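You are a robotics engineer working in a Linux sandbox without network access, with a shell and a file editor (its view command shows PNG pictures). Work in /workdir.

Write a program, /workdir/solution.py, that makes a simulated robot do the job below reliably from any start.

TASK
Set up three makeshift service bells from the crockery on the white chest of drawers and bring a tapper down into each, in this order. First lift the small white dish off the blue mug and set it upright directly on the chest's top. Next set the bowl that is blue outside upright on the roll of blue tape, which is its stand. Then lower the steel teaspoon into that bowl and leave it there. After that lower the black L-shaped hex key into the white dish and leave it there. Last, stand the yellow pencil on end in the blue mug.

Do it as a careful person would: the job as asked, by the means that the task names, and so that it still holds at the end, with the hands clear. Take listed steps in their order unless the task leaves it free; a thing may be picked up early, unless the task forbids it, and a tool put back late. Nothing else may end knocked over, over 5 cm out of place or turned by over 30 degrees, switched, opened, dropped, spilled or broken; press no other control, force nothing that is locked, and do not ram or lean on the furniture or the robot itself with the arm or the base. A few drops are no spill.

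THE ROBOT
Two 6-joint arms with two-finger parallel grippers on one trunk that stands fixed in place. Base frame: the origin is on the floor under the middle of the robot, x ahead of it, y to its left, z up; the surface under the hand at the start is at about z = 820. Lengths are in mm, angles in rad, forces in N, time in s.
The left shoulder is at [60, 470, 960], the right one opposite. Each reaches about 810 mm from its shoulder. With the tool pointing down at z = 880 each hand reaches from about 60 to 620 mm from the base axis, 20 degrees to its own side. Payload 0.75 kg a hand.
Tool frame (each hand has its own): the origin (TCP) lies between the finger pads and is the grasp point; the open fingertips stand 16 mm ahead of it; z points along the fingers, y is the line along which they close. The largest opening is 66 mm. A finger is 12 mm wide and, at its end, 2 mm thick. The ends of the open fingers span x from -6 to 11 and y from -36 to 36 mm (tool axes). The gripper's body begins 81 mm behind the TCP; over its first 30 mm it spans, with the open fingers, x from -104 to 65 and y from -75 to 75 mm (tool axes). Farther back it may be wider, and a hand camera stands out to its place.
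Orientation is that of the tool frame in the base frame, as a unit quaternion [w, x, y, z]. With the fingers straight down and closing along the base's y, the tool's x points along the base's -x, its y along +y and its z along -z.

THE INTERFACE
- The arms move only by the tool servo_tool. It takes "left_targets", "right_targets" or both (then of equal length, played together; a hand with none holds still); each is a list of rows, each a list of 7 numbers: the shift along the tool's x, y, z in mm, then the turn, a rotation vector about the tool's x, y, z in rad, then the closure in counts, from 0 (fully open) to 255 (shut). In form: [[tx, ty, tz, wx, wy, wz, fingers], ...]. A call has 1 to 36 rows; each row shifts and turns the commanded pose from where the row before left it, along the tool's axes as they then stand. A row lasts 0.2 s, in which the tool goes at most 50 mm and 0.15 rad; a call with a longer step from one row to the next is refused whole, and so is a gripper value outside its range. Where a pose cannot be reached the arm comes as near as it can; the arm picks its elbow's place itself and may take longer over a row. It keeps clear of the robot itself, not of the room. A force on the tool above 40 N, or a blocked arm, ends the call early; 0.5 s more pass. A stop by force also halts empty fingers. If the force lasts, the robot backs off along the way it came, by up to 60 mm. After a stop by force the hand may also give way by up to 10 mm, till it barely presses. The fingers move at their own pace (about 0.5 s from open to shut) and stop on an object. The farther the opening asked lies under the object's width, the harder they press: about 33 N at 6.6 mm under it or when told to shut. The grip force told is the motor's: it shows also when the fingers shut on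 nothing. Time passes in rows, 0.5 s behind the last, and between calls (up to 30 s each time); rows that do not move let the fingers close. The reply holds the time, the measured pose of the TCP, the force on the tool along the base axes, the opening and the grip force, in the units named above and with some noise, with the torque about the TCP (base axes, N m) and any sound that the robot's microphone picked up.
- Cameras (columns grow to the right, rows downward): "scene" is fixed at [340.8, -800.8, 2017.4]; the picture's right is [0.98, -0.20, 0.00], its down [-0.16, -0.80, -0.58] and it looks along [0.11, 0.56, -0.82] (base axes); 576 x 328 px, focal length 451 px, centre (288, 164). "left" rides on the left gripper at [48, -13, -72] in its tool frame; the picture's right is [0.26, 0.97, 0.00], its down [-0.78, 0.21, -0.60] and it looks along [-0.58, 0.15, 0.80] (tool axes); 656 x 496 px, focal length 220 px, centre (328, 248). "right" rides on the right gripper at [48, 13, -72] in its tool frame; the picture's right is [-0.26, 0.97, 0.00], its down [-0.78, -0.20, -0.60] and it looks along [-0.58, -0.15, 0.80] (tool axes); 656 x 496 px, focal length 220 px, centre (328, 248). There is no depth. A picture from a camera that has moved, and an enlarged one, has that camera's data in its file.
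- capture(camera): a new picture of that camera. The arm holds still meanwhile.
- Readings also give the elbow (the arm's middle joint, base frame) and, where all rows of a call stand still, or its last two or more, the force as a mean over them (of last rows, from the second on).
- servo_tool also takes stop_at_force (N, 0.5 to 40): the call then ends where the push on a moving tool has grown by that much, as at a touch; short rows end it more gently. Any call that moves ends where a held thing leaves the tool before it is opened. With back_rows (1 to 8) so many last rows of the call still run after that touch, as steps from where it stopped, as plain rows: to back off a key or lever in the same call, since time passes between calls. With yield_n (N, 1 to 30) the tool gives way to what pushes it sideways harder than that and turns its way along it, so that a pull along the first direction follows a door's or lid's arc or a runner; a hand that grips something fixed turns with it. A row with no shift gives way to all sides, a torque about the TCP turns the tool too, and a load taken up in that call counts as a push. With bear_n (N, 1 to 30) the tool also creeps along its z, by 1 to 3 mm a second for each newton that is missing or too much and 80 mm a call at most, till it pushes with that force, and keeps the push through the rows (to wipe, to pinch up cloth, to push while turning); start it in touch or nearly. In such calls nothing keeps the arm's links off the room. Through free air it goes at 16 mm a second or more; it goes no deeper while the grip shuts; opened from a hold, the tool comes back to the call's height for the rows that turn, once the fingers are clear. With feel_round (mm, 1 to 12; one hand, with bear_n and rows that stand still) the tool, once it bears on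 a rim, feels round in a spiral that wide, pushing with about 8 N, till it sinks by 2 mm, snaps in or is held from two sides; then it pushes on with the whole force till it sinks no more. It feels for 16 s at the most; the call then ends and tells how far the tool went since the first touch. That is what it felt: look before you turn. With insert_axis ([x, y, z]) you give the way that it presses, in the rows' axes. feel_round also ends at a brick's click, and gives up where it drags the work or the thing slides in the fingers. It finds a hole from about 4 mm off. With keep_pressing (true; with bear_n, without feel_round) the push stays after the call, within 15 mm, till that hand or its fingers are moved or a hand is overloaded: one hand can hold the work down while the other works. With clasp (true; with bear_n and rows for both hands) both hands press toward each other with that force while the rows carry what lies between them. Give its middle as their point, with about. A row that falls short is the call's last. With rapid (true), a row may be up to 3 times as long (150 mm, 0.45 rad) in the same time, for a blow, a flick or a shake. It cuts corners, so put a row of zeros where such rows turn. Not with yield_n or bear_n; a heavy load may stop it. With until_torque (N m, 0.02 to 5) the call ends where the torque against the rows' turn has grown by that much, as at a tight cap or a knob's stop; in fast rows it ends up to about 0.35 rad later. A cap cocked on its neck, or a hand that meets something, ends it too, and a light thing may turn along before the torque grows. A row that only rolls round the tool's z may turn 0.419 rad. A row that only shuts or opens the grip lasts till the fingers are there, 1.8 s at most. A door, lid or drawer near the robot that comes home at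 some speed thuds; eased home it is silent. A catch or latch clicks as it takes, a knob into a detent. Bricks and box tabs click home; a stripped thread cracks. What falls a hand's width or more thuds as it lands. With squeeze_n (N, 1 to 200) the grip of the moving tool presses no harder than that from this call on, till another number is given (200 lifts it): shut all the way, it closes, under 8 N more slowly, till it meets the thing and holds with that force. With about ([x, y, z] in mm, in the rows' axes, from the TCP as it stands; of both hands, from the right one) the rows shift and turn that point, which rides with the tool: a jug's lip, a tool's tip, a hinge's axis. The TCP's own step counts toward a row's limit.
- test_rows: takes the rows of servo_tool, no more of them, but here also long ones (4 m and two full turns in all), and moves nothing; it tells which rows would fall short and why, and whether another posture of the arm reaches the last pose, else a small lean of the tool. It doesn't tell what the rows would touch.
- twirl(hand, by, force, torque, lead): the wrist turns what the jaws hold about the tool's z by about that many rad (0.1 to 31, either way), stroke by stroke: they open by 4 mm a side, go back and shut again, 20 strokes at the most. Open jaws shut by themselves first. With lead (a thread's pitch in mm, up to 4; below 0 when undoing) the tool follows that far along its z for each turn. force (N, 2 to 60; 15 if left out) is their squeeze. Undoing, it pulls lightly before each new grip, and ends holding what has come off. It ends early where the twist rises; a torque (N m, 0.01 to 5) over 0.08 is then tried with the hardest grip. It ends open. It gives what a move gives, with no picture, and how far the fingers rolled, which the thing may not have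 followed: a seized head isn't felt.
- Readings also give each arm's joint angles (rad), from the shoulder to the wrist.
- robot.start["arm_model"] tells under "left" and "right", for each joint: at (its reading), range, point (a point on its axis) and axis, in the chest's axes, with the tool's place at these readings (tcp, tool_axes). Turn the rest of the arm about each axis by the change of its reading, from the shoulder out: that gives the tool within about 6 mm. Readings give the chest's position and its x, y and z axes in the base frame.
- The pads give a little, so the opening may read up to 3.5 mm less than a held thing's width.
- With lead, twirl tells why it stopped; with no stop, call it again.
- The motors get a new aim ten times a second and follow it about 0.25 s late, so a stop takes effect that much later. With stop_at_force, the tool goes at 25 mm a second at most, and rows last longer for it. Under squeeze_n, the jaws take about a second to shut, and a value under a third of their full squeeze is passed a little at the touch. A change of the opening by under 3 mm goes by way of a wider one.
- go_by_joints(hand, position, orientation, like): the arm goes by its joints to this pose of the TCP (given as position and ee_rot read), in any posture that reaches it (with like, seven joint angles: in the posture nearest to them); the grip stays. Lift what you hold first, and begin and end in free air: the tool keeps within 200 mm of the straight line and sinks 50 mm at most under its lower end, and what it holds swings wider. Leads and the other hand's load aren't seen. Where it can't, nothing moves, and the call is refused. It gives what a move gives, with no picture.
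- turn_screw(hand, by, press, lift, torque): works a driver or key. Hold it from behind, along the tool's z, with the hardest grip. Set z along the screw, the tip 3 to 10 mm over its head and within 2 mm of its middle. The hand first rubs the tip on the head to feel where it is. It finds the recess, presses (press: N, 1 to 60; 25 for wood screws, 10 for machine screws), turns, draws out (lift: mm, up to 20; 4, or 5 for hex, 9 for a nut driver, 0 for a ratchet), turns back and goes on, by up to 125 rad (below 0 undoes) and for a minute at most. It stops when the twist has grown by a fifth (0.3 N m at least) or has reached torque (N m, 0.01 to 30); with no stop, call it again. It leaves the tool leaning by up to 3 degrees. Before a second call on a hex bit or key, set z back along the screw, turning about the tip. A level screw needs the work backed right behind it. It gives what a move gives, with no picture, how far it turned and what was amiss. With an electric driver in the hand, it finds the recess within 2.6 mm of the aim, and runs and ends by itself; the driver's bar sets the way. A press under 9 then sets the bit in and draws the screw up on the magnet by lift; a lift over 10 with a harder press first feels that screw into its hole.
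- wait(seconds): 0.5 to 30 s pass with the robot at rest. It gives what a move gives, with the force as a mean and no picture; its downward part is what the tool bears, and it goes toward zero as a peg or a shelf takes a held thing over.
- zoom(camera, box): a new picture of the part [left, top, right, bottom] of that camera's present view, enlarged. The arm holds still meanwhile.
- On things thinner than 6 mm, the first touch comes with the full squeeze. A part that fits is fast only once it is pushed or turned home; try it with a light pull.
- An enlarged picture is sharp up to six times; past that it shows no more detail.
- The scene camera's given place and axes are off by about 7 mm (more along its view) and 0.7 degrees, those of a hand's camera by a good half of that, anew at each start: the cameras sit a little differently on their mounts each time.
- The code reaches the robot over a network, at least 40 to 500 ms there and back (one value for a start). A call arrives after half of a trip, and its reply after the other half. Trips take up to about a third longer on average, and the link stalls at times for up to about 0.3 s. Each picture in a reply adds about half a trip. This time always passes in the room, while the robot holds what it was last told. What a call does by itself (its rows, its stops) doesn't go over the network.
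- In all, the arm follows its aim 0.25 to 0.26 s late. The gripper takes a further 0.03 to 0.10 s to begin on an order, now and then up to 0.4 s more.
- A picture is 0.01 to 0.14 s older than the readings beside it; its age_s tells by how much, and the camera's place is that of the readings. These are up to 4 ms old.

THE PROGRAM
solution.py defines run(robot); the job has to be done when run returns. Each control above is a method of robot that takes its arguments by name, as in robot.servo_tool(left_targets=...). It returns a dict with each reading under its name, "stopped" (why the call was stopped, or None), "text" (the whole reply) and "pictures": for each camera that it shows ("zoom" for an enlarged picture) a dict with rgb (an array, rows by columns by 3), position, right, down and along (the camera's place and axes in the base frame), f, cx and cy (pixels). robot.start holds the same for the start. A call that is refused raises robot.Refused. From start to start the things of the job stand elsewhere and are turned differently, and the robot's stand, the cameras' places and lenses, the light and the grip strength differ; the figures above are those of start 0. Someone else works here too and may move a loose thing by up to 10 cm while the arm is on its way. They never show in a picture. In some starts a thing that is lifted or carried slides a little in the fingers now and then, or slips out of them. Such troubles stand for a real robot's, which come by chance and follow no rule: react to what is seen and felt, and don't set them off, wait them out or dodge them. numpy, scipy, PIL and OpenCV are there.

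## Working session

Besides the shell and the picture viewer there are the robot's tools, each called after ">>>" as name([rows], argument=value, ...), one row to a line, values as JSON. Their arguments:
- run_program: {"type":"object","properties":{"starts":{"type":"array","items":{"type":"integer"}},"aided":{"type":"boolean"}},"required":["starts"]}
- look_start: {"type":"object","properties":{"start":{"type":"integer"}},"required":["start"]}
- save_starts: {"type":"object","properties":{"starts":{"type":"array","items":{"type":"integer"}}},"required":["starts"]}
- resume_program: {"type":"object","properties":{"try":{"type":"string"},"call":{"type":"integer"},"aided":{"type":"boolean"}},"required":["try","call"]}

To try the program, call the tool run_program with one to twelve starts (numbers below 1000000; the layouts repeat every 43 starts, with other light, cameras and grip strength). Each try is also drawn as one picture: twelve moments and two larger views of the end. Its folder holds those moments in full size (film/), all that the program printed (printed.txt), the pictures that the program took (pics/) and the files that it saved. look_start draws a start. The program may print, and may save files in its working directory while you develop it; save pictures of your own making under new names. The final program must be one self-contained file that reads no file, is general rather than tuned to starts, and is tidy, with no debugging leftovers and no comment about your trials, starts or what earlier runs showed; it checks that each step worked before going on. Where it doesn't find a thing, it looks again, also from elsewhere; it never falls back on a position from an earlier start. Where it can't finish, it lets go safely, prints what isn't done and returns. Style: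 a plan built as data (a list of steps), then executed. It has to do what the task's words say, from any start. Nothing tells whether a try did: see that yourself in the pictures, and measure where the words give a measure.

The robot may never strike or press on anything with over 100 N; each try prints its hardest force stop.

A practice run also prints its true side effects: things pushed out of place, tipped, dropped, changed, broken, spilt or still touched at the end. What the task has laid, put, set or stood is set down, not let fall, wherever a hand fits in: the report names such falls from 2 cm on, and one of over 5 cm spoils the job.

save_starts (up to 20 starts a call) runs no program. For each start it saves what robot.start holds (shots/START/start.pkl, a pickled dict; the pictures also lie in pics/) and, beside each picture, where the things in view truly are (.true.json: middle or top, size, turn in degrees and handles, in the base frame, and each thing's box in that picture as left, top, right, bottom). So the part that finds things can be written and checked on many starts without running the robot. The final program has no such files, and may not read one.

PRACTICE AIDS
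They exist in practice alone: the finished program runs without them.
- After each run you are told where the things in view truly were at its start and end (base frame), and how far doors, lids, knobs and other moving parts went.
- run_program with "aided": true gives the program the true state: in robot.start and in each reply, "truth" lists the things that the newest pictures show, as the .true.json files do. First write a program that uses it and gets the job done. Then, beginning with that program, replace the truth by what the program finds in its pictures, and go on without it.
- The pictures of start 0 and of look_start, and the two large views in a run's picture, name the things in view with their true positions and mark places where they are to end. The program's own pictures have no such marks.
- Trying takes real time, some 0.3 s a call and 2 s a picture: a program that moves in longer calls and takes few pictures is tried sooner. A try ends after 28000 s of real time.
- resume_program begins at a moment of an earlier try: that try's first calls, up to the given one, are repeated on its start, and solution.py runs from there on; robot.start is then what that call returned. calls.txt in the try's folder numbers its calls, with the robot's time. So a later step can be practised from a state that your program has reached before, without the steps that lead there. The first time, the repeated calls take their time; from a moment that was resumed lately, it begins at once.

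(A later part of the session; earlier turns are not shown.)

```bash
cd /workdir && cat parts/p6_plan.py parts/p8_survey.py
```

```text
# ---------------------------------------------------------------- planning

def lying(shape, pose):
    """The frame in which the shape's grasps are given; a slim thing's is rolled till its z points most nearly up."""
    if isinstance(shape, Round):
        return pose
    axis = shift(0, 0, shape.spine[0, 2])
    return pose @ axis @ turn("x", np.arctan2(-pose[2, 1], pose[2, 2])) @ inverse(axis)


def grasps(shape):
    """Tool poses that grip the shape, and what speaks against each."""
    if isinstance(shape, Round):
        rows = [(heading, side, *grip) for heading, side, grip in product(range(0, 360, 15), (1, -1), shape.grips)]
        heading, side, radius, height, flare, tilt = np.array(rows).T
        skew = 0.3 * side * (shape.height - height) * np.tan(tilt * DEG) / shape.radius
        wall = turn("z", heading * DEG) @ shift(radius, 0, height) @ turn("z", skew) @ turn("y", flare * DEG)
        poses = wall @ turn("z", side * np.pi / 2) @ turn("y", np.pi + tilt * DEG)
        return poses @ shift(-FINGERTIP), (tilt / 45) ** 2 + (tilt / 42) ** 8
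    along, side, tilt = np.array(list(product(shape.holds, (0, np.pi), shape.tilts))).T
    poses = shift(along, 0, 5 * abs(np.sin(tilt * DEG))) @ turn("z", side) @ turn("y", np.pi + tilt * DEG)
    return poses @ shift(-FINGERTIP), (tilt / 45) ** 2


def crowding(gap):
    return np.where(gap > 3, ((30 - np.minimum(gap, 30)) / 20) ** 3, np.inf)


def hand_gap(table, arm, poses, opening, gripped=()):
    """The least gap that the arm leaves at each pose; the fingers may touch the top and what is gripped."""
    body = np.concatenate([place_balls(poses, arm.body), arm.links(poses)], -2)
    fingers = place_balls(poses, finger_balls(opening))
    return np.minimum(table.clearance(body, gripped[:1]) - 3, table.clearance(fingers, gripped, floor=not gripped) + 6)


def shaft_gap(table, arm, poses, opening, shape, heights=(0, 30, 70)):
    """The least gap that the arm leaves on its way straight down to each pose, where it grips the shape."""
    return np.min([hand_gap(table, arm, arm.raised(poses, height), opening, (shape,)) for height in heights], 0)


def slides(table, arm, shape, poses):
    """For each grasp, the pose to which the hand draws the shape along the top till it can lift it, and the cost."""
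    excess = np.maximum(arm.leverage(poses) - shape.leverage, 0)
    if not excess.any():
        return poses, excess
    inward = -unit(arm.wrist(poses) * [1, 1, 0])
    ways = np.array([inward @ turn("z", angle)[:3, :3] / np.cos(angle) for angle in (0, 0.7, -0.7)])
    ways *= excess[:, None] / 2
    ends = shift(ways) @ poses
    room = table.clearance(place_balls(shift(ways) @ table.things[shape], shape.balls), (shape,), floor=False)
    costs = crowding(np.minimum(room, hand_gap(table, arm, ends, shape.opening, (shape,))))
    costs = np.where(excess > 0, costs + np.linalg.norm(ways, axis=-1) / 40, 0)
    return ends[costs.argmin(0), np.arange(len(poses))], costs.min(0)


def pick_costs(table, arm, shape, poses):
    costs = arm.strain(poses)
    able = np.isfinite(costs)
    ends, sliding = slides(table, arm, shape, poses[able])
    costs[able] += crowding(shaft_gap(table, arm, poses[able], shape.opening, shape)) + sliding
    costs[able] += arm.strain(arm.raised(ends, 60), shape.leverage + 20) / 4
    return costs


def best_release(table, arm, shape, holds, hold_costs, goal, slack=0):
    """The cheapest pair of a hold (the shape's pose in the tool frame) and one of the goal's poses."""
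    poses = goal.poses[:, None] @ inverse(holds)
    costs = hold_costs + goal.costs[:, None] + arm.strain(poses, shape.leverage, slack)
    costs += arm.strain(arm.raised(poses, goal.approach)) / 4 + ramp(np.pi - lean(poses), 45 * DEG, 95 * DEG)
    costs[poses[..., 2, 3] < goal.lowest] = np.inf
    order, best = np.argsort(costs, axis=None), (np.inf, None, None)
    for batch in np.split(order, np.arange(100, len(order), 100)):
        batch = batch[costs.flat[batch] < best[0]]
        if not len(batch):
            break
        gaps = shaft_gap(table, arm, poses.reshape(-1, 4, 4)[batch], shape.opening, shape)
        totals = costs.flat[batch] + crowding(gaps)
        if totals.min() < best[0]:
            best = (totals.min(), *np.unravel_index(batch[totals.argmin()], costs.shape))
    return best


@dataclass
class Goal:
    poses: np.ndarray       # where the thing may be let go
    costs: np.ndarray
    approach: float = 30.0  # height from which it is lowered
    lowest: float = TOP     # of the TCP


@dataclass
class Move:
    cost: float
    arm: Arm = None
    grasp: np.ndarray = None    # the tool's pose
    end: np.ndarray = None      # the thing's pose
    spot: np.ndarray = None     # the place on the top, if it is set down there


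HEADINGS = turn("z", np.arange(24) * 15 * DEG)


def on_top(table, shape, spot):
    """The poses in which the shape lies free on the top at the spot."""
    poses = (shift(spot) @ HEADINGS[:, None] @ shape.faces).reshape(-1, 4, 4)
    balls = place_balls(poses, shape.balls)
    room = table.clearance(balls, (shape,), floor=False)
    margin = table.margin(balls[..., :3]).min(1)
    return Goal(poses, crowding(room - 4) + crowding(margin + 5) / 2)


def pitched(rows):
    """Poses of a thing in the frame of its support, good at any heading, from rows of (pitch in degrees, x, y, z)."""
    pitch, x, y, z = np.array(list(rows), float).T
    return shift(x, y, z) @ turn("y", pitch * DEG)


def into(table, step):
    """The poses in which a step's thing rests on or in its support."""
    seats = (pitched(step.seats) @ step.thing.faces[:, None]).reshape(-1, 4, 4)
    poses = (shift(table.things[step.support][:3, 3]) @ HEADINGS[:, None] @ seats).reshape(-1, 4, 4)
    return Goal(poses, np.resize(list(step.seats.values()), len(poses)), step.approach,
                table.things[step.support][2, 3] + step.lowest)


def picks(table, arm, shape):
    """The grasps that the arm can make, as tool poses, and their costs."""
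    poses, costs = grasps(shape)
    poses = lying(shape, table.things[shape]) @ poses
    costs = costs + pick_costs(table, arm, shape, poses)
    for failed in table.failed:
        costs += 0.8 * (apart(poses, failed) < 30) * (abs(poses - failed)[:, :3, :3].max((1, 2)) < 0.35)
    return poses[np.isfinite(costs)], costs[np.isfinite(costs)]


def direct_move(table, arms, shape, goal, options=None):
    """The cheapest move that takes the shape to the goal with one grasp."""
    best = Move(np.inf)
    for arm in arms:
        poses, costs = options[arm] if options else picks(table, arm, shape)
        if len(poses) and costs.min() < best.cost:
            holds = inverse(poses) @ table.things[shape]
            cost, end, grasp = best_release(table, arm, shape, holds, costs, goal)
            if cost < best.cost:
                best = Move(cost, arm, poses[grasp], goal.poses[end])
    return best


def free_spots(table, shape, arms, needs):
    """Places on the top with room for the shape, roomy ones first and those in reach of the arms, as each is needed."""
    radius = shape.radius if isinstance(shape, Round) else 20
    spots = level_grid(table.top[:3, 3], HALF_TOP, 10) + TOP * UP
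    spots = spots[table.margin(spots) > radius + 3]
    columns = spots[:, None] + np.array([3, 20, 45, 65])[:, None] * UP
    room = np.min([other.distance(place(inverse(pose), columns)).min(1) - radius
                   for other, pose in table.things.items() if other is not shape], 0)
    costs = crowding(room - 4) + ramp(-room, -70, -30) / 2 + ramp(-table.margin(spots), -shape.radius - 25, -radius)
    for arm, need in zip(arms, needs):
        costs += 4 * need * np.maximum((apart(shift(spots), shift(arm.shoulder)) - 540) / 260, 0) ** 2
    while np.isfinite(costs.min()):
        spot = spots[costs.argmin()]
        costs[abs(spots - spot).max(1) < 35] = np.inf
        yield spot


def moves_to_top(table, arms, shape, sharing):
    """Moves that set the shape on the top. With `sharing` at 1, both arms should reach it there alike."""
    options = {arm: picks(table, arm, shape) for arm in arms}
    least = [options[arm][1].min(initial=np.inf) for arm in arms]
    if np.isfinite(min(least)):
        needs = [1 if cost == min(least) else sharing for cost in least]
        for spot in islice(free_spots(table, shape, arms, needs), 30):
            move = direct_move(table, arms, shape, on_top(table, shape, spot), options)
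            if move.arm:
                move.spot = spot
                yield move


RELAY = 1.5     # the cost of setting a thing down in between


def next_move(table, arms, step):
    """The move that does the step, or the first of two where the thing has to change hands or be gripped anew."""
    goal = into(table, step)
    best = direct_move(table, arms, step.thing, goal)
    if best.cost > RELAY:
        for count, first in enumerate(moves_to_top(table, arms, step.thing, 1)):
            if first.cost + RELAY < best.cost:
                first.cost += RELAY + direct_move(table.changed(step.thing, first.end), arms, step.thing, goal).cost
                best = min(best, first, key=lambda move: move.cost)
            if best.cost < RELAY + count / 2:
                break
    return best


def with_later_steps(table, arms, move, step, later):
    """The cost of a move and of the later steps as they would follow it."""
    table, cost = table.changed(step.thing, move.end), move.cost
    for step in later:
        if step.thing in table.things and step.support in table.things:
            cost += min(next_move(table, arms, step).cost, 30)
            table = table.changed(step.thing, into(table, step).poses[0])
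    return cost


def choose_move(table, arms, step, later):
    if step.support is not CHEST:
        return next_move(table, arms, step)
    moves = islice(moves_to_top(table, arms, step.thing, 0.25), 10)
    return min(moves, key=lambda move: with_later_steps(table, arms, move, step, later), default=Move(np.inf))


def best_sweep(table, arms, shape):
    """A stroke of the shut fingers that pushes a hemmed-in slim thing into the open: the arm and its two poses."""
    frame, best = lying(shape, table.things[shape]), (np.inf, None, None, None)
    along, tilt, roll, spin = np.array(list(product((-0.75, -0.4, 0, 0.35), (-25, 0, 25), (0, 20, 35), range(4)))).T
    for arm, side in product(arms, (1, -1)):
        stroke = shift(60 * side * frame[:3, 1])
        firsts = frame @ shift(along * shape.radius, -13 * side, 0) @ turn("x", -side * roll * DEG)
        firsts = firsts @ turn("y", np.pi + tilt * DEG) @ turn("z", spin * np.pi / 2) @ shift(-FINGERTIP)
        way = np.array([firsts @ shift(0, 0, -back) for back in (0, 30, 60, 100)] + [stroke @ firsts])
        balls = place_balls(stroke @ table.things[shape], shape.balls)
        room = min(table.clearance(balls, (shape,), floor=False), table.margin(balls[:, :3]).min() - 20)
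        costs = arm.strain(way).max(0) + crowding(hand_gap(table, arm, way, 0, (shape,)).min(0)) + crowding(room)
        costs += along ** 2
        if costs.min() < best[0]:
            best = costs.min(), arm, way[0, costs.argmin()], way[-1, costs.argmin()]
    return best[1:]


def path_gap(table, arm, poses):
    """The least gap that the arm and its load leave on the way through the poses."""
    angles = arm.solve(np.array(poses))
    way = arm.chain(np.vstack([np.linspace(a, b, int(abs(b - a).max() / 0.04) + 2)
                               for a, b in zip(angles, angles[1:])]))[-1]
    if arm.load is None:
        return hand_gap(table, arm, way, arm.gap).min()
    shape, hold = arm.load
    return min(hand_gap(table, arm, way, arm.gap, (shape,)).min(),
               table.clearance(place_balls(way @ hold, shape.balls), (shape,)).min())


def aside(table, arm, eye, point):
    """A pose near the arm's own in which arm and load leave open the line of sight from the eye to the point."""
    shape, hold = arm.load
    poses = shift(np.vstack([around(radius, 25, 12) for radius in (90, 160)])) @ arm.pose
    balls = np.concatenate([place_balls(poses, arm.body), arm.links(poses), place_balls(poses @ hold, shape.balls)], -2)
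    gaps = (to_polyline(balls[..., :3], np.array([eye, point])) - balls[..., 3]).min(-1)
    costs = arm.strain(poses, shape.leverage) + 3 * abs(arm.solve(poses) - arm.angles).max(-1)
    costs += crowding(np.array([path_gap(table, arm, [pose, pose]) for pose in poses])) - np.minimum(gaps, 70) / 10
    return poses[costs.argmin()] if np.isfinite(costs.min()) else arm.pose


def route(table, arm, end):
    """Poses that lead to the end over the things, and no higher than that takes."""
    start = arm.pose
    ends_gap = min(path_gap(table, arm, [pose, pose]) for pose in (start, end))
    routes = []
    for height in np.arange(min(start[2, 3], end[2, 3]), TOP + 400, 20):
        poses = [arm.raised(pose, height - pose[2, 3]) for pose in (start, end) if height > pose[2, 3]] + [end]
        routes.append((min(path_gap(table, arm, [start] + poses), 28, ends_gap - 3), -height, poses))
        if routes[-1][0] == min(28, ends_gap - 3):
            break
    return max(routes, key=lambda entry: entry[:2])[2]




# ---------------------------------------------------------------- surveying

RESTS = {   # what else than the top a thing may rest on, and in which poses (see `pitched`)
    DISH: (MUG, [(0, 0, 0, 94), (-10, 12, 0, 94.5), (-20, 20, 0, 96)]),
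    BOWL: (TAPE, [(0, 0, 0, 17), (8, -5, 0, 20), (15, -9, 0, 22), (22, -13, 0, 25)]),
    SPOON: (BOWL, [(34, -30, 0, 42), (28, -22, 0, 42), (40, -34, 0, 48)]),
    KEY: (DISH, [(15, -17, -15, 16), (165, -17, 15, 21)]),
    PENCIL: (MUG, [(56, -21, 0, 76), (72, -17, 0, 88), (90, -4, 0, 93), (236, -15, 0, 80), (252, -10, 0, 90),
                   (270, 4, 0, 93)]),
}
ROUND_THINGS, SLIM_THINGS = (MUG, DISH, BOWL, TAPE, BOTTLE), (PENCIL, KEY, SPOON)
LYING = spread(7, 7, 0.5, 0.003, 0.003, 0.06)       # doubt about a thing that rests level
LEANING = spread(7, 7, 4, 0.1, 0.1, 0.1)            # and about one that may not
SURE, LIKELY = 0.7, 0.45                            # qualities of a sighting


class SceneCamera:
    """The fixed camera. Its pose is set right by the chest's top, which is level and of known size."""

    def __init__(self, robot):
        self.robot, self.top = robot, None

    def view(self):
        """A view of the whole top, pieced together from enlarged pictures."""
        wide = self.robot.capture(camera="scene")["pictures"]["scene"]
        first = self.top is None
        if first:
            self.find_top(wide)
        tiles = [self.robot.zoom(camera="scene", box=box)["pictures"]["zoom"]
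                 for box in self.boxes(View(wide, self.pose, self.top))]
        view = View(joined(wide, tiles), self.pose, self.top)
        if first:
            self.level(view)
        return view

    def find_top(self, picture):
        """Searches for the top all over the room, and then along its own length, which its edges tell least."""
        self.pose, self.top = camera_pose(picture), shift(550, 100, TOP)
        view, doubt = View(picture, self.pose, self.top), self.doubt()
        seen = search(view, CHEST, [shift(0, 0, TOP)], level_grid((550, 100), (200, 450), 5), doubt, count=40)
        if seen.quality < LIKELY / 2:
            self.top = None
            raise Setback("the chest does not show")
        offsets = np.outer(np.arange(-500, 501, 3), seen.pose[:3, 1])
        self.top = best_of([seen, search(view, CHEST, [seen.pose], offsets, doubt, count=10)]).pose

    def doubt(self):
        """What the camera's error makes of the top's pose."""
        about = lever(self.top[:3, 3] - self.pose[:3, 3])
        return about @ spread(6, 6, 8, 0.008, 0.008, 0.008) @ about.T + spread(20, 20, 0.1, 1e-4, 1e-4, 1e-4)

    def level(self, view):
        seen = best_fit(view, CHEST, self.top, self.doubt(), 12).pose
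        pose = shift(view.eye) @ inverse(shift(-seen[:3, 3]) @ seen) @ shift(-view.eye) @ view.pose
        top = pose @ inverse(view.pose) @ seen
        way = UP + 0.5 * pose[2, 2] * pose[:3, 2]
        lift = shift(way * (TOP - top[2, 3]) / way[2])
        self.top, self.pose = lift @ top, lift @ pose
        view.pose = self.pose

    def boxes(self, view):
        """Parts of the view that show the top and what stands on it at 1.25 mm a pixel."""
        spots = place(self.top, level_grid((-10, 0), HALF_TOP + (15, 0), 30))
        pixels = view.project(np.vstack([spots, spots[spots[:, 0] > self.top[0, 3] - 120] + 110 * UP]))
        whole = np.array(view.open.shape[::-1])
        u, v = pixels[sample(view.open, pixels) > 0].T
        width, height = size = whole * 1.25 * view.f / np.linalg.norm(self.top[:3, 3] - view.eye)
        boxes = []
        for top in np.linspace(v.min(), v.max() - height, int(np.ptp(v) / height + 0.95)):
            row = u[(v >= top) & (v <= top + height)]
            count = int(np.ptp(row) / width + 0.9)
            lefts = np.linspace(row.min(), row.max() - width, count)
            for left in lefts if count > 1 else [(row.min() + row.max() - width) / 2]:
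                corner = np.clip((left, top), 0, whole - size)
                boxes.append([int(number) for number in (*corner, *corner + size)])
        return boxes


def doubt_about(pose):
    return LYING if min(lean(pose), np.pi - lean(pose)) < 3 * DEG else LEANING


def sightings_near(view, table, shape, pose, within, reach, count):
    """Sightings of the shape within some millimetres of the pose."""
    mask = table.mask(view, shape, pose)
    turns = [0] if isinstance(shape, Round) else np.arange(-9, 10, 3) * DEG
    poses = likely_poses(view, shape, pose @ turn("z", turns), level_grid((0, 0), (within, within), 2), mask, count)
    return [fit(view, shape, near, doubt_about(pose), reach, mask) for near in [pose] + poses]


def seen_near(view, table, shape, pose, within=6):
    return best_of(sightings_near(view, table, shape, pose, within, 4, 1))


def seen_close(view, table, shape, pose):
    """The best sighting near the pose in a close view, where shadows make colours tell less than outlines."""
    sightings = [seen for reach in (4, 14) for seen in sightings_near(view, table, shape, pose, 12, reach, 2)]
    return best_of(replace(seen, colour=2.5 * seen.colour) for seen in sightings)


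def seen_on_top(view, table, shape):
    """The best sighting of the shape anywhere that the mapped things leave open."""
    mask = table.bare(view, shape)
    offsets = level_grid(table.top[:3, 3], HALF_TOP, 3 if isinstance(shape, Round) else 2.5)
    seen = search(view, shape, shift(0, 0, TOP) @ shape.lies, offsets, LYING, mask)
    if shape in (DISH, BOWL) and seen.quality < SURE:
        tilts = shift(0, 0, TOP) @ HEADINGS[::2, None] @ pitched([(12, 0, 0, 7), (24, 0, 0, 14)])
        askew = search(view, shape, tilts.reshape(-1, 4, 4), level_grid(table.top[:3, 3], HALF_TOP, 6), LEANING, mask)
        seen = askew if askew.quality > max(seen.quality + 0.2, SURE) else seen
    if isinstance(shape, Slim) and seen.quality and table.depth(shape, seen.pose, DISH) > 0:
        seen.support /= 2
    seen.support *= min(1.0, seen.share / shape.least_share)
    return seen


def seen_stacked(view, table, shape):
    """The best sighting of the shape on or in the thing that it may rest on, or of the mug under the dish."""
    if shape is MUG:
        dish = search(view, DISH, [shift(0, 0, TOP + 94)], level_grid(table.top[:3, 3], HALF_TOP, 3), LYING)
        if dish.quality > LIKELY:
            mug = seen_near(view, table.changed(DISH, dish.pose), MUG, shift(0, 0, -94) @ dish.pose, 8)
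            mug.share += dish.share * dish.quality
            return mug
    if shape not in RESTS or RESTS[shape][0] not in table.things:
        return Sighting(None)
    support, rests = RESTS[shape]
    bases = shift(table.things[support][:3, 3]) @ turn("z", np.arange(72) * 5 * DEG)[:, None] @ pitched(rests)
    level = Sighting(None)
    if isinstance(shape, Round):
        level, bases = seen_near(view, table, shape, bases[0, 0], 28 if shape is DISH else 8), bases[::3]
        if level.quality > SURE:
            return level
    mask = table.mask(view, shape, bases[0, 0])
    poses = likely_poses(view, shape, bases.reshape(-1, 4, 4), level_grid((0, 0), (9, 9), 3), mask, 4)
    askew = best_of(fit(view, shape, near, LEANING, 6, mask) for near in poses)
    return askew if askew.quality > level.quality + 0.18 else level


def seen_over_rim(view, table, shape):
    """The best sighting of a slim thing that lies on the dish's rim, with one end down or across it."""
    dish, length, sightings = table.things[DISH], np.ptp(shape.spine[:, 0]), []
    mask = table.bare(view, shape, DISH) * table.mask(view, shape, shift(DISH.height * UP) @ dish)
    offsets = level_grid(dish[:3, 3], np.full(2, DISH.radius + length / 2), 3)
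    for rise, roll in product((-36, -23, 0, 23, 36), shape.rolls):
        pose = turn("y", -np.arcsin(rise / length)) @ turn("x", roll * DEG)
        pose = shift(0, 0, TOP + (3 + abs(rise) / 2 if rise else DISH.height)) @ pose
        if place(pose, shape.spine[:, :3])[:, 2].min() > TOP - 5:
            sightings.append(search(view, shape, Slim.lies[::2] @ pose, offsets, LEANING, mask, 2))
    return best_of(seen for seen in sightings if seen.quality and table.depth(shape, seen.pose, DISH) > -10)


def seen_anywhere(view, table, shape, before):
    """Searches the likelier kinds of place first; another has to look clearly better to win."""
    height = 0 if before.pose is None else before.pose[2, 3] - TOP
    searches = [(seen_stacked, LIKELY), (seen_on_top, LIKELY)]
    if isinstance(shape, Slim) and height < 10:
        searches.reverse()
    if isinstance(shape, Slim) and height < 35 and table.rests_on(DISH, CHEST):
        searches.append((seen_over_rim, SURE))
    best = best_of([searches[0][0](view, table, shape), before])
    for seen_there, least in searches[1:]:
        if best.quality < SURE:
            other = seen_there(view, table, shape)
            best = other if other.quality > max(best.quality + 0.15, least) else best
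    return best


def seen_again(view, table, shape):
    """The shape in a close view: near its place on the map, unless it shows better somewhere around."""
    pose = table.things[shape]
    seen = seen_close(view, table, shape, pose)
    if seen.quality < 0.85:
        other = seen_anywhere(view, table, shape, Sighting(None))
        if other.quality > LIKELY and apart(other.pose, pose) < 140:
            other = seen_close(view, table, shape, other.pose)
            return other if other.quality > seen.quality + 0.05 else seen
    return seen


def with_handle(view, table):
    """The mug's pose, turned so that its handle lies where blue shows, or else where it would be hidden."""
    pose = table.things[MUG]
    mask = table.mask(view, MUG, pose) * (1 - view.within(place(pose, MUG.hull)))
    handles = place(pose @ HEADINGS, along_polyline(MUG.handle[1:-1], 6))
    pixels = view.project(handles)
    seen = sample(mask, pixels)
    scores = ((sample(view.colour("blue"), pixels) * seen).sum(1) + 1.5) / (seen.sum(1) + 3)
    scores += (np.roll(scores, 1) + np.roll(scores, -1)) / 2 + np.linalg.norm(handles[:, 0] - view.eye, axis=1) / 2000
    return pose @ HEADINGS[scores.argmax()]


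def update_map(view, table, shapes):
    """Moves the shapes on the map to where the view shows them, and returns those that it doesn't show."""
    seen = {shape: seen_near(view, table, shape, table.things[shape]) if shape in table.things else Sighting(None)
            for shape in shapes}
    unsure = {shape: table.things.pop(shape, None) for shape in shapes
              if seen[shape].quality < (LIKELY if shape is BOTTLE else SURE)}
    for shape in shapes:
        if shape in unsure:
            seen[shape] = seen_anywhere(view, table, shape, seen[shape])
        pose = seen[shape].pose if seen[shape].quality >= LIKELY else unsure[shape]
        if pose is not None:
            table.things[shape] = pose
    for shape in [shape for shape in shapes if shape in table.things]:
        if shape in (DISH, BOWL) and table.depth(shape, table.things[shape], RESTS[shape][0]) > 0:
            stacked = seen_stacked(view, table, shape)
            table.things[shape] = stacked.pose if stacked.quality > LIKELY else table.things[shape]
        elif shape is MUG:
            table.things[MUG] = with_handle(view, table)
    note("map", seen, unsure)
    return [shape for shape in shapes if seen[shape].quality < LIKELY]
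```

```bash
cd /workdir && cat parts/p9_job.py; cat dev/harness.py dev/stub.py dev/build.py dev/sm.py dev/sv.py dev/exp_lean.py
```

```text
# ---------------------------------------------------------------- doing it

HELD = spread(4, 1.5, 4, 0.06, 0.1, 0.06)   # doubt about a held thing, in the tool's axes
ATTEMPTS = 8                                # for each step


class Job:
    """Carries out PLAN with both arms."""

    def __init__(self, robot):
        self.arms = [Arm(robot, hand) for hand in ("left", "right")]
        self.camera = SceneCamera(robot)
        self.table = None
        self.unseen = []    # things that the last survey didn't find

    def go(self, arm, pose):
        """Takes the hand to the pose by a route over the things."""
        for _ in range(3):
            arm.travel(route(self.table, arm, pose) if self.table else [pose])
            if apart(arm.pose, pose) < 25:
                return
        raise Setback(f"the {arm.hand} arm doesn't get to where it is sent")

    def park(self):
        for arm in self.arms:
            if apart(arm.pose, arm.home) > 60:
                self.go(arm, arm.home)

    # Looking

    def look(self, arm):
        """A view from the hand. It sets the arm's pose right, and that of crockery in the fingers."""
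        view = arm.view(self.table.top)
        if arm.load and isinstance(arm.load[0], Round):
            shape = arm.load[0]
            about = lever(arm.held[:3, 3] - arm.pose[:3, 3]) @ np.kron(np.eye(2), arm.pose[:3, :3])
            seen = best_fit(view, shape, arm.held, about @ HELD @ about.T, 24)
            note("load", shape.name, "%.2f %.2f" % (seen.support, seen.share), difference(inverse(arm.pose) @ seen.pose, arm.load[1]) * [1, 1, 1, 57, 57, 57], "gap", arm.gap)
            if seen.support > 0.6:
                arm.load = shape, inverse(arm.pose) @ seen.pose
        if arm.load:
            view.cover(place(arm.held, arm.load[0].hull), 12)
        arm.locate(view, self.table.landmarks(view))
        return view

    def wake(self, arm):
        """A hand's first look is taken from high above the things, as its pose is still in doubt."""
        if not arm.calibrated:
            arm.open(WIDEST)
            self.go(arm, shift(365, 140 * arm.side, 1135) @ turn("z", -0.8 * arm.side) @ turn("y", np.pi - 0.25))
            self.look(arm)

    def lookouts(self, places):
        """Views from the hands: of these places first, then of the whole top."""
        for target in places + list(place(self.table.top, [(-30, y, 0) for y in (320, 110, -110, -320)])):
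            arm = min(self.arms, key=lambda arm: np.linalg.norm(target - arm.shoulder))
            x, y, _ = target - arm.shoulder
            height = 40 if BOTTLE in self.table.things else 150
            pose = shift(arm.shoulder) @ turn("z", np.arctan2(y, x)) @ shift(min(np.hypot(x, y) - 150, 450), 0, height)
            pose = pose @ turn("y", np.pi - 0.2)
            if hand_gap(self.table, arm, pose[None], WIDEST)[0] < 20:
                pose = arm.raised(pose, 70)
            self.wake(arm)
            arm.open(WIDEST)
            self.go(arm, pose)
            note("LOOKOUT", target)
            yield self.look(arm)
            self.park()

    def survey(self):
        """Maps the things with the scene camera, and looks from the hands for those that it doesn't show."""
        self.park()
        scene = self.camera.view()
        self.table = self.table or Table(self.camera.top)
        self.unseen = []
        for shapes in (ROUND_THINGS, SLIM_THINGS):
            missing = [shape for shape in update_map(scene, self.table, shapes)
                       if shape is not BOTTLE or BOTTLE not in self.table.things]
            places = [self.table.things[shape][:3, 3] for shape in missing if shape in self.table.things]
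            for view in self.lookouts(places) if missing else ():
                missing = update_map(view, self.table, missing)
                if not missing:
                    break
            self.unseen += missing
        self.park()
        note("TRUTH", self.table)

    def find_support(self, arm, support):
        """Maps the support anew, by the hand's view or else the scene camera's. Tells whether either shows it."""
        pose = self.table.things[support]
        seen = seen_near(self.look(arm), self.table, support, pose, 12)
        note("find", support.name, seen, pose)
        if seen.quality < SURE or seen.share < 0.4:
            view = self.camera.view()
            view.cover(place(arm.held, arm.load[0].hull), 6)
            seen = seen_near(view, self.table, support, pose)
            note("find", support.name, seen, pose)
            if LIKELY < seen.quality <= SURE:
                return True
            if seen.quality <= LIKELY:
                seen = seen_on_top(view, self.table, support)
        if seen.quality > SURE:
            self.table.things[support] = unspun(seen.pose, pose)
        return seen.quality > SURE

    # Handling

    def follow(self, arm, shape):
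        """Maps the shape anew from the hand, and returns the small move that it seems to have made."""
        things = self.table.things
        expected, seen = things[shape], seen_again(self.look(arm), self.table, shape)
        note("find", shape.name, seen, things[shape])
        if seen.quality <= LIKELY:
            raise Setback(f"the {shape.name} doesn't show where it was")
        things[shape] = unspun(seen.pose, expected) if isinstance(shape, Round) else seen.pose
        if np.linalg.norm(difference(things[shape], expected) * [1, 1, 1, 60, 60, 60]) > 25:
            raise Setback(f"the {shape.name} is not where it was")
        return lying(shape, things[shape]) @ inverse(lying(shape, expected))

    def pick(self, arm, shape, grasp):
        """Closes in on the shape with two looks, grips it, lifts it and checks that it has come along."""
        things, crockery = self.table.things, isinstance(shape, Round)
        self.wake(arm)
        roomy = shaft_gap(self.table, arm, grasp[None], WIDEST, shape, (42, 75))[0] > 15
        arm.open(WIDEST if roomy else shape.opening)
        self.go(arm, arm.raised(grasp, 75))
        grasp = self.follow(arm, shape) @ grasp
        arm.settle(arm.raised(grasp, 42), 3.0, 3)
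        grasp = self.follow(arm, shape) @ grasp
        arm.open(shape.opening)
        arm.settle(arm.raised(grasp, 25 if crockery else 14), 3.0, 3)
        if not arm.descend(grasp, 0 if crockery else 9):
            raise Setback(f"the fingers have met something over the {shape.name}")
        if not crockery:
            arm.touch_down(grasp, 14 if self.table.rests_on(shape, CHEST) else 2)
        arm.shut()
        note("shut", arm.gap, difference(arm.pose, grasp) * [1, 1, 1, 57, 57, 57])
        if not shape.thickness[0] < arm.gap < shape.thickness[1]:
            raise Setback(f"the fingers have no sound grip on the {shape.name}")
        (nearer,), _ = slides(self.table, arm, shape, grasp[None])
        note("slide", (nearer - grasp)[:3, 3], arm.leverage(grasp))
        arm.load = shape, inverse(grasp) @ things.pop(shape)
        if apart(nearer, grasp) > 5:
            arm.slide(shift(6 * UP) @ nearer)
        arm.travel([arm.raised(nearer, 50)])
        arm.settle(arm.raised(nearer, 45), 12.0, 2)
        self.look(arm)
        if arm.gap < shape.thickness[0]:
            raise Setback(f"the {shape.name} has slid in the fingers")

    def hover(self, arm, goal):
        """Brings the load over the best of the goal's poses, and returns that one."""
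        shape, hold = arm.load
        turning = Rotation.from_matrix(goal.poses[:, :3, :3] @ arm.held[:3, :3].T).magnitude()
        goal = replace(goal, costs=goal.costs + 0.2 * turning)
        cost, end, _ = best_release(self.table, arm, shape, hold[None], 0, goal, slack=8)
        if not np.isfinite(cost):
            raise Setback(f"the {shape.name} can't be set down as it is held")
        self.go(arm, arm.raised(goal.poses[end] @ inverse(hold), goal.approach + 15))
        return goal.poses[end]

    def lower(self, arm, end, approach):
        """Lowers the load till it is borne, lets go and takes the hand away."""
        shape = arm.load[0]
        for _ in range(2):
            arm.settle(arm.raised(end @ inverse(arm.load[1]), approach), 3.0, 4)
            self.look(arm)
        release = end @ inverse(arm.load[1])
        if not arm.descend(release, 13):
            arm.travel([arm.raised(release, approach)])
            raise Setback(f"the {shape.name} has met something on its way down")
        arm.touch_down(release, 3 if shape in (KEY, SPOON) else 20)
        note("release", difference(arm.pose, release) * [1, 1, 1, 57, 57, 57])
        self.table.things[shape], arm.load = end, None
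        arm.open(shape.opening)
        if shape is PENCIL:
            arm.travel([arm.pose @ shift(0, 0, -45)])

    def put_on_top(self, arm, spot):
        goal = on_top(self.table, arm.load[0], spot)
        self.lower(arm, self.hover(arm, goal), goal.approach)

    def put_into(self, arm, step):
        """Puts the load on or into its support; if the arm hides that, it first steps aside for a look."""
        things, support, stepped_aside = self.table.things, step.support, False
        for _ in range(4):
            expected = things[support]
            end = self.hover(arm, into(self.table, step))
            if not self.find_support(arm, support) and not stepped_aside:
                self.go(arm, aside(self.table, arm, self.camera.pose[:3, 3], expected[:3, 3] + support.height * UP / 2))
                stepped_aside = True
                note("ASIDE")
                if not self.find_support(arm, support):
                    raise Setback(f"the {support.name} is not where it was")
            elif apart(things[support], expected) < 15 and lean(end @ inverse(arm.held)) < 8 * DEG:
                return self.lower(arm, shift(things[support][:3, 3] - expected[:3, 3]) @ end, step.approach)
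        raise Setback(f"the {step.thing.name} doesn't come into line with the {support.name}")

    def sweep(self, shape):
        """Pushes a slim thing that no grasp reaches into the open. Tells whether there was a way to."""
        arm, first, last = best_sweep(self.table, self.arms, shape)
        if arm is None:
            return False
        note("SWEEP", arm.hand, first[:3, 3], last[:3, 3], "tilt %.0f" % (180 - lean(first) / DEG))
        self.wake(arm)
        arm.open(shape.opening)
        self.go(arm, first @ shift(0, 0, -100))
        stroke = (last - first)[:3, 3]
        first = self.follow(arm, shape) @ first
        arm.shut()
        for back in (60, 30, 12):
            arm.settle(first @ shift(0, 0, -back), 3.0, 3)
        arm.touch_down(first, 12)
        arm.slide(shift(stroke + UP) @ arm.pose)
        arm.travel([arm.pose @ shift(0, 0, -70)])
        return True

    def let_go(self, arm, origin):
        """Sets down what the hand still holds, best where it came from, and takes the hand clear."""
        if arm.load:
            for spot in [origin, *islice(free_spots(self.table, arm.load[0], [arm], [1]), 8)]:
                with suppress(Setback):
                    if arm.load:
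                        self.put_on_top(arm, spot)
        if arm.load:
            arm.touch_down(arm.pose, arm.held[2, 3] - TOP + 20)
            arm.load = None
        if arm.gap < 25:
            arm.open(30)
        arm.travel([arm.raised(arm.pose, 60)])

    def attempt(self, step):
        """One move toward the step's end. Tells whether there was any to make."""
        if not {step.thing, step.support} - {CHEST} <= set(self.table.things):
            return False
        move = choose_move(self.table, self.arms, step, PLAN[PLAN.index(step) + 1:])
        if isinstance(step.thing, Slim) and (move.arm is None or self.table.hemmed(step.thing)):
            if self.sweep(step.thing):
                return True
        if move.arm is None:
            return False
        note("MOVE", step.thing.name, move.arm.hand, "%.1f" % move.cost, move.spot, "tilt %.0f" % (180 - lean(move.grasp) / DEG))
        origin = self.table.things[step.thing]
        try:
            self.pick(move.arm, step.thing, move.grasp)
            if move.spot is None:
                self.put_into(move.arm, step)
            else:
                self.put_on_top(move.arm, move.spot)
        except Setback as setback:
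            note("SETBACK", setback)
            print(f"Setback: {setback}.")
            self.table.failed.append(move.grasp)
        finally:
            self.table.things.setdefault(step.thing, origin)
            self.let_go(move.arm, np.r_[origin[:2, 3], TOP])
        return True

    def left_to_do(self):
        return [step for step in PLAN if not (self.table and self.table.rests_on(step.thing, step.support))]

    def run(self):
        """Surveys and makes one move at a time, always for the first step that the survey doesn't show done."""
        spent = Counter()
        while spent[None] < ATTEMPTS:
            try:
                self.survey()
                steps = self.left_to_do()
                if not steps or spent[steps[0].words] >= ATTEMPTS:
                    break
                hopeful = self.attempt(steps[0]) and steps[0].thing not in self.unseen
                spent[steps[0].words] += 1 if hopeful else ATTEMPTS / 2
            except Exception as trouble:
                note("SETBACK", trouble, "" if isinstance(trouble, Setback) else __import__("traceback").format_exc())
                print(f"Setback: {trouble}.")
                spent[None] += 1
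        with suppress(Setback):
            self.park()
        return self.left_to_do()


def run(robot):
    job = Job(robot)
    steps = job.run()
    for step in PLAN:
        if step in steps:
            print(f"Not done: {step.words}.")
        elif step.thing in job.unseen:
            print(f"Done, but no view confirms it: {step.words}.")
    if not steps:
        print("The three bells are set up, each with its tapper.")
"""Development wrapper: logs calls and notes; truth (if aided) goes to the notes only."""
import pickle, time, traceback, os, numpy as np
from load import load
np.set_printoptions(precision=1,suppress=True,linewidth=200)
N={'dish':'small dish','bowl':'cereal bowl','tape':'masking tape','spoon':'teaspoon','hex key':'hex key','pencil':'pencil','mug':'mug','bottle':'water bottle'}
class Proxy:
    def __init__(s,robot):
        s.r=robot; s.start=robot.start; s.Refused=robot.Refused; s.n=0; s.truth={}; s.f=open('calls.pkl','wb'); s.store('start',{},robot.start)
    def store(s,name,kw,r):
        for t in r.get('truth',[]): s.truth[t['name']]=t
        r=dict(r); r.pop('truth',None) if False else 0; r['pictures']={c:{k:v for k,v in p.items() if k!='rgb'} for c,p in r.get('pictures',{}).items()}
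        pickle.dump((s.n,name,kw,r),s.f); s.f.flush()
    def __getattr__(s,name):
        def call(**kw):
            r=getattr(s.r,name)(**kw); s.n+=1; s.store(name,kw,r); return r
        return call
def tpose(S,T,s):
    t=T[N[s.name]]; P=S.shift(*t['centre'][:2],t['foot_top_z'][0])@S.turn('z',t['yaw']*S.DEG)
    return P@S.shift(-18.5,0,0) if s is S.MUG else P@S.shift(0,-15.5,0) if s is S.KEY else P
def brief(T,names=None):
    return ' | '.join('%s %s y%.0f t%.0f'%(n[-4:],np.array(t['centre']).astype(int),t['yaw'],t['tilt']) for n,t in T.items() if 'tilt' in t and n not in('lid','water bottle') and (names is None or n in names))
def noter(S,p,log):
    cur=[None]
    def note(*a):
        if a[0]=='MOVE': cur[0]=N[a[1]]
        if a[0]=='map': a=['map']+['%s%s %.2f'%(s.name[:4],'?'*(s in a[2]),x.quality) for s,x in a[1].items()]
        if a[0]=='find':
            x=a[2]; a=['find',a[1],'%.2f/%.2f/%.2f'%(x.support,x.share,x.colour),S.difference(x.pose,a[3])*[1,1,1,57,57,57]]
        if a[0]=='TRUTH':
            print('%4d'%p.n,'MAP',' | '.join('%s %s t%.0f'%(s.name[:4],P[:3,3].astype(int),S.lean(P)/S.DEG) for s,P in a[1].things.items()),file=log); a=['TRUTH',brief(p.truth)]
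        t=p.truth.get(cur[0]); extra=' @ %s z%s y%.0f t%.0f'%(np.array(t['centre'][:2]).astype(int),np.array(t['foot_top_z']).astype(int),t['yaw'],t['tilt']) if t and a[0] in('shut','load','release','SETBACK','find') else ''
        print('%4d'%p.n,*a,extra,file=log,flush=True)
    return note
def main(robot,patch=None):
    S=load(); p=Proxy(robot); t0=time.process_time(); S.note=note=noter(S,p,open('notes.txt','w'))
    if patch: patch(S,p,note)
    try: S.run(p)
    except Exception: traceback.print_exc(); note(traceback.format_exc())
    note('END cpu %.0f'%(time.process_time()-t0))
import os, sys
os.environ['OMP_NUM_THREADS']='1'; os.environ['OPENBLAS_NUM_THREADS']='1'
sys.path.insert(0,'/workdir/dev')
import harness
def run(robot): harness.main(robot)
"""Joins the parts into the self-contained program, without the development notes."""
import glob,re,ast,sys
src='\n\n\n'.join(open(f).read().strip('\n') for f in sorted(glob.glob('/workdir/parts/p*.py')))+'\n'
src=''.join(l for l in src.splitlines(True) if not re.match(r'\s*note\(',l))
src=re.sub(r'\n{4,}','\n\n\n',src)
assert 'note(' not in src; ast.parse(src)
open(sys.argv[1] if len(sys.argv)>1 else '/workdir/solution.py','w').write(src)
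print(src.count('\n'),'lines; long:',[i+1 for i,l in enumerate(src.splitlines()) if len(l)>120])
"""Short summary of runs."""
import sys,glob,re,os
for d in sorted(glob.glob('/workdir/runs/%s_start*'%sys.argv[1]),key=lambda d:int(d.split('start')[1])):
    L=open(d+'/notes.txt').read().splitlines(); out=[]
    for l in L:
        w=l.split()
        if len(w)<2: continue
        if w[1]=='MOVE': m=re.search(r'MOVE (.*) (left|right) (\S+) (.*) tilt (\S+)',l); out.append('%s:%s%s%s/%s'%(w[0],m[1][:3],m[2][0].upper(),'>'*(m[4]!='None'),m[5]))
        elif w[1]=='SETBACK': out.append('[%s %s]'%(w[0],l.split('SETBACK ')[1].split(' @')[0].strip()))
        elif w[1]=='STOP': out.append('S%s'%w[-1][:3])
        elif w[1]=='SWEEP': out.append('%s:SWEEP'%w[0])
        elif w[1]=='SHORT': out.append('SHORT')
        elif w[1]=='slide' and float(w[-1])>1205 and out[-1 if out[-1][0]!='S' else -2].split(':')[-1][:3]=='bow': out.append('slide%s'%w[-1][:4])
        elif w[1]=='LOOKOUT': out.append('L')
        elif w[1]=='END': out.append('n%s cpu%s'%(w[0],w[-1]))
        elif 'Traceback' in l: out.append('CRASH')
    p=open(d+'/printed.txt').read()
    print(d.split('start')[1],'OK' if 'three bells' in p else 'NOT',' '.join(out))
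"""Scene views of any run, from its pictures alone."""
import glob,json,os,cv2,numpy as np
def picture(f):
    p=json.load(open(f[:-4]+'.json')); p['rgb']=np.ascontiguousarray(cv2.imread(f)[:,:,::-1]); return p
def groups(run):
    d=glob.glob(f'/workdir/runs/{run}')[0]; out=[]
    for f in sorted(glob.glob(d+'/pics/*.png'))[3:]:
        if f.endswith('scene.png'): out.append([f])
        elif f.endswith('zoom.png'): out[-1].append(f)
    return out
def views(S,run,only=None):
    cam=S.SceneCamera(None)
    for k,g in enumerate(groups(run)):
        n=int(os.path.basename(g[0]).split('_')[0])
        if k and only is not None and n not in only: continue
        wide=picture(g[0])
        if k==0: cam.find_top(wide)
        v=S.View(S.joined(wide,[picture(f) for f in g[1:]]),cam.pose,cam.top)
        if k==0: cam.level(v)
        yield n,v,cam
def surveys(run):
    d='/workdir/runs/'+run; ns=[int(os.path.basename(g[0]).split('_')[0]) for g in groups(run)]
    return [n for k,n in enumerate(ns) if k==0 or not any(os.path.exists(d+'/pics/%03d_%s.png'%(n-1,h)) for h in('left','right'))]
def draw(v,items,centre,half=100,k=3):
    c=v.project(np.asarray(centre,float)[None])[0].astype(int); pad=300
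    im=np.pad(v.rgb,((pad,pad),(pad,pad),(0,0)))[c[1]-half+pad:c[1]+half+pad,c[0]-half+pad:c[0]+half+pad]
    im=cv2.resize(im,None,fx=k,fy=k,interpolation=cv2.INTER_CUBIC)
    for (shape,P),col in zip(items,[(255,0,0),(0,200,0),(255,0,255),(0,200,200)]):
        if P is not None:
            for p in v.edges(shape,P,v.open)[1]: cv2.circle(im,tuple(((p-c+half+.5)*k).astype(int)),1,col,-1)
    return im
"""Leaves slim things over the dish's rim, to practise the recovery."""
import numpy as np
def patch(counts):
  def p(S,px,note):
    DEG=S.DEG; attempt=S.Job.attempt; left=dict(counts); S.ATTEMPTS=14
    rnd=np.random.default_rng(int(abs(px.start['left_position'][0]*1000+px.start['pictures']['scene']['position'][0]*77)))
    S.PLAN[:]=[s for s in S.PLAN if s.thing is S.DISH or s.thing.name in counts or s.thing is S.BOWL and 'spoon' in counts]
    def spoil(job,step):
        shape,T=step.thing,job.table
        if not left.get(shape.name) or shape in job.unseen: return attempt(job,step)
        for _ in range(6):
            d=rnd.uniform(35,50+0.42*np.ptp(shape.spine[:,0])); a=rnd.choice([0,np.pi])+rnd.normal()*0.45
            poses=S.shift(T.things[S.DISH][:3,3])@S.HEADINGS@S.shift(d,0,27)@S.turn('z',a)
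            poses=(poses[:,None]@shape.faces).reshape(-1,4,4); balls=S.place_balls(poses,shape.balls)
            g=S.Goal(poses,S.crowding(T.clearance(balls,(shape,S.DISH),floor=False)-10)+S.crowding(T.margin(balls[...,:3]).min(1)-10))
            m=S.direct_move(T,job.arms,shape,g)
            if m.arm: break
        else:
            note('NO SPOIL'); return attempt(job,step)
        left[shape.name]-=1; arm=m.arm; origin=T.things[shape]
        note('MOVE',shape.name,arm.hand,'%.1f'%m.cost,'SPOIL d%.0f a%.0f'%(d,a/DEG),'tilt %.0f'%(180-S.lean(m.grasp)/DEG))
        try:
            job.pick(arm,shape,m.grasp); end=job.hover(arm,g); rel=end@S.inverse(arm.load[1])
            arm.settle(arm.raised(rel,25),3,3); job.look(arm); arm.descend(rel,2); arm.load=None; arm.open(shape.opening)
        except S.Setback as e: note('SETBACK',e)
        T.things.setdefault(shape,origin); job.let_go(arm,np.r_[origin[:2,3],820])
        return True
    S.Job.attempt=spoil
  return p
```

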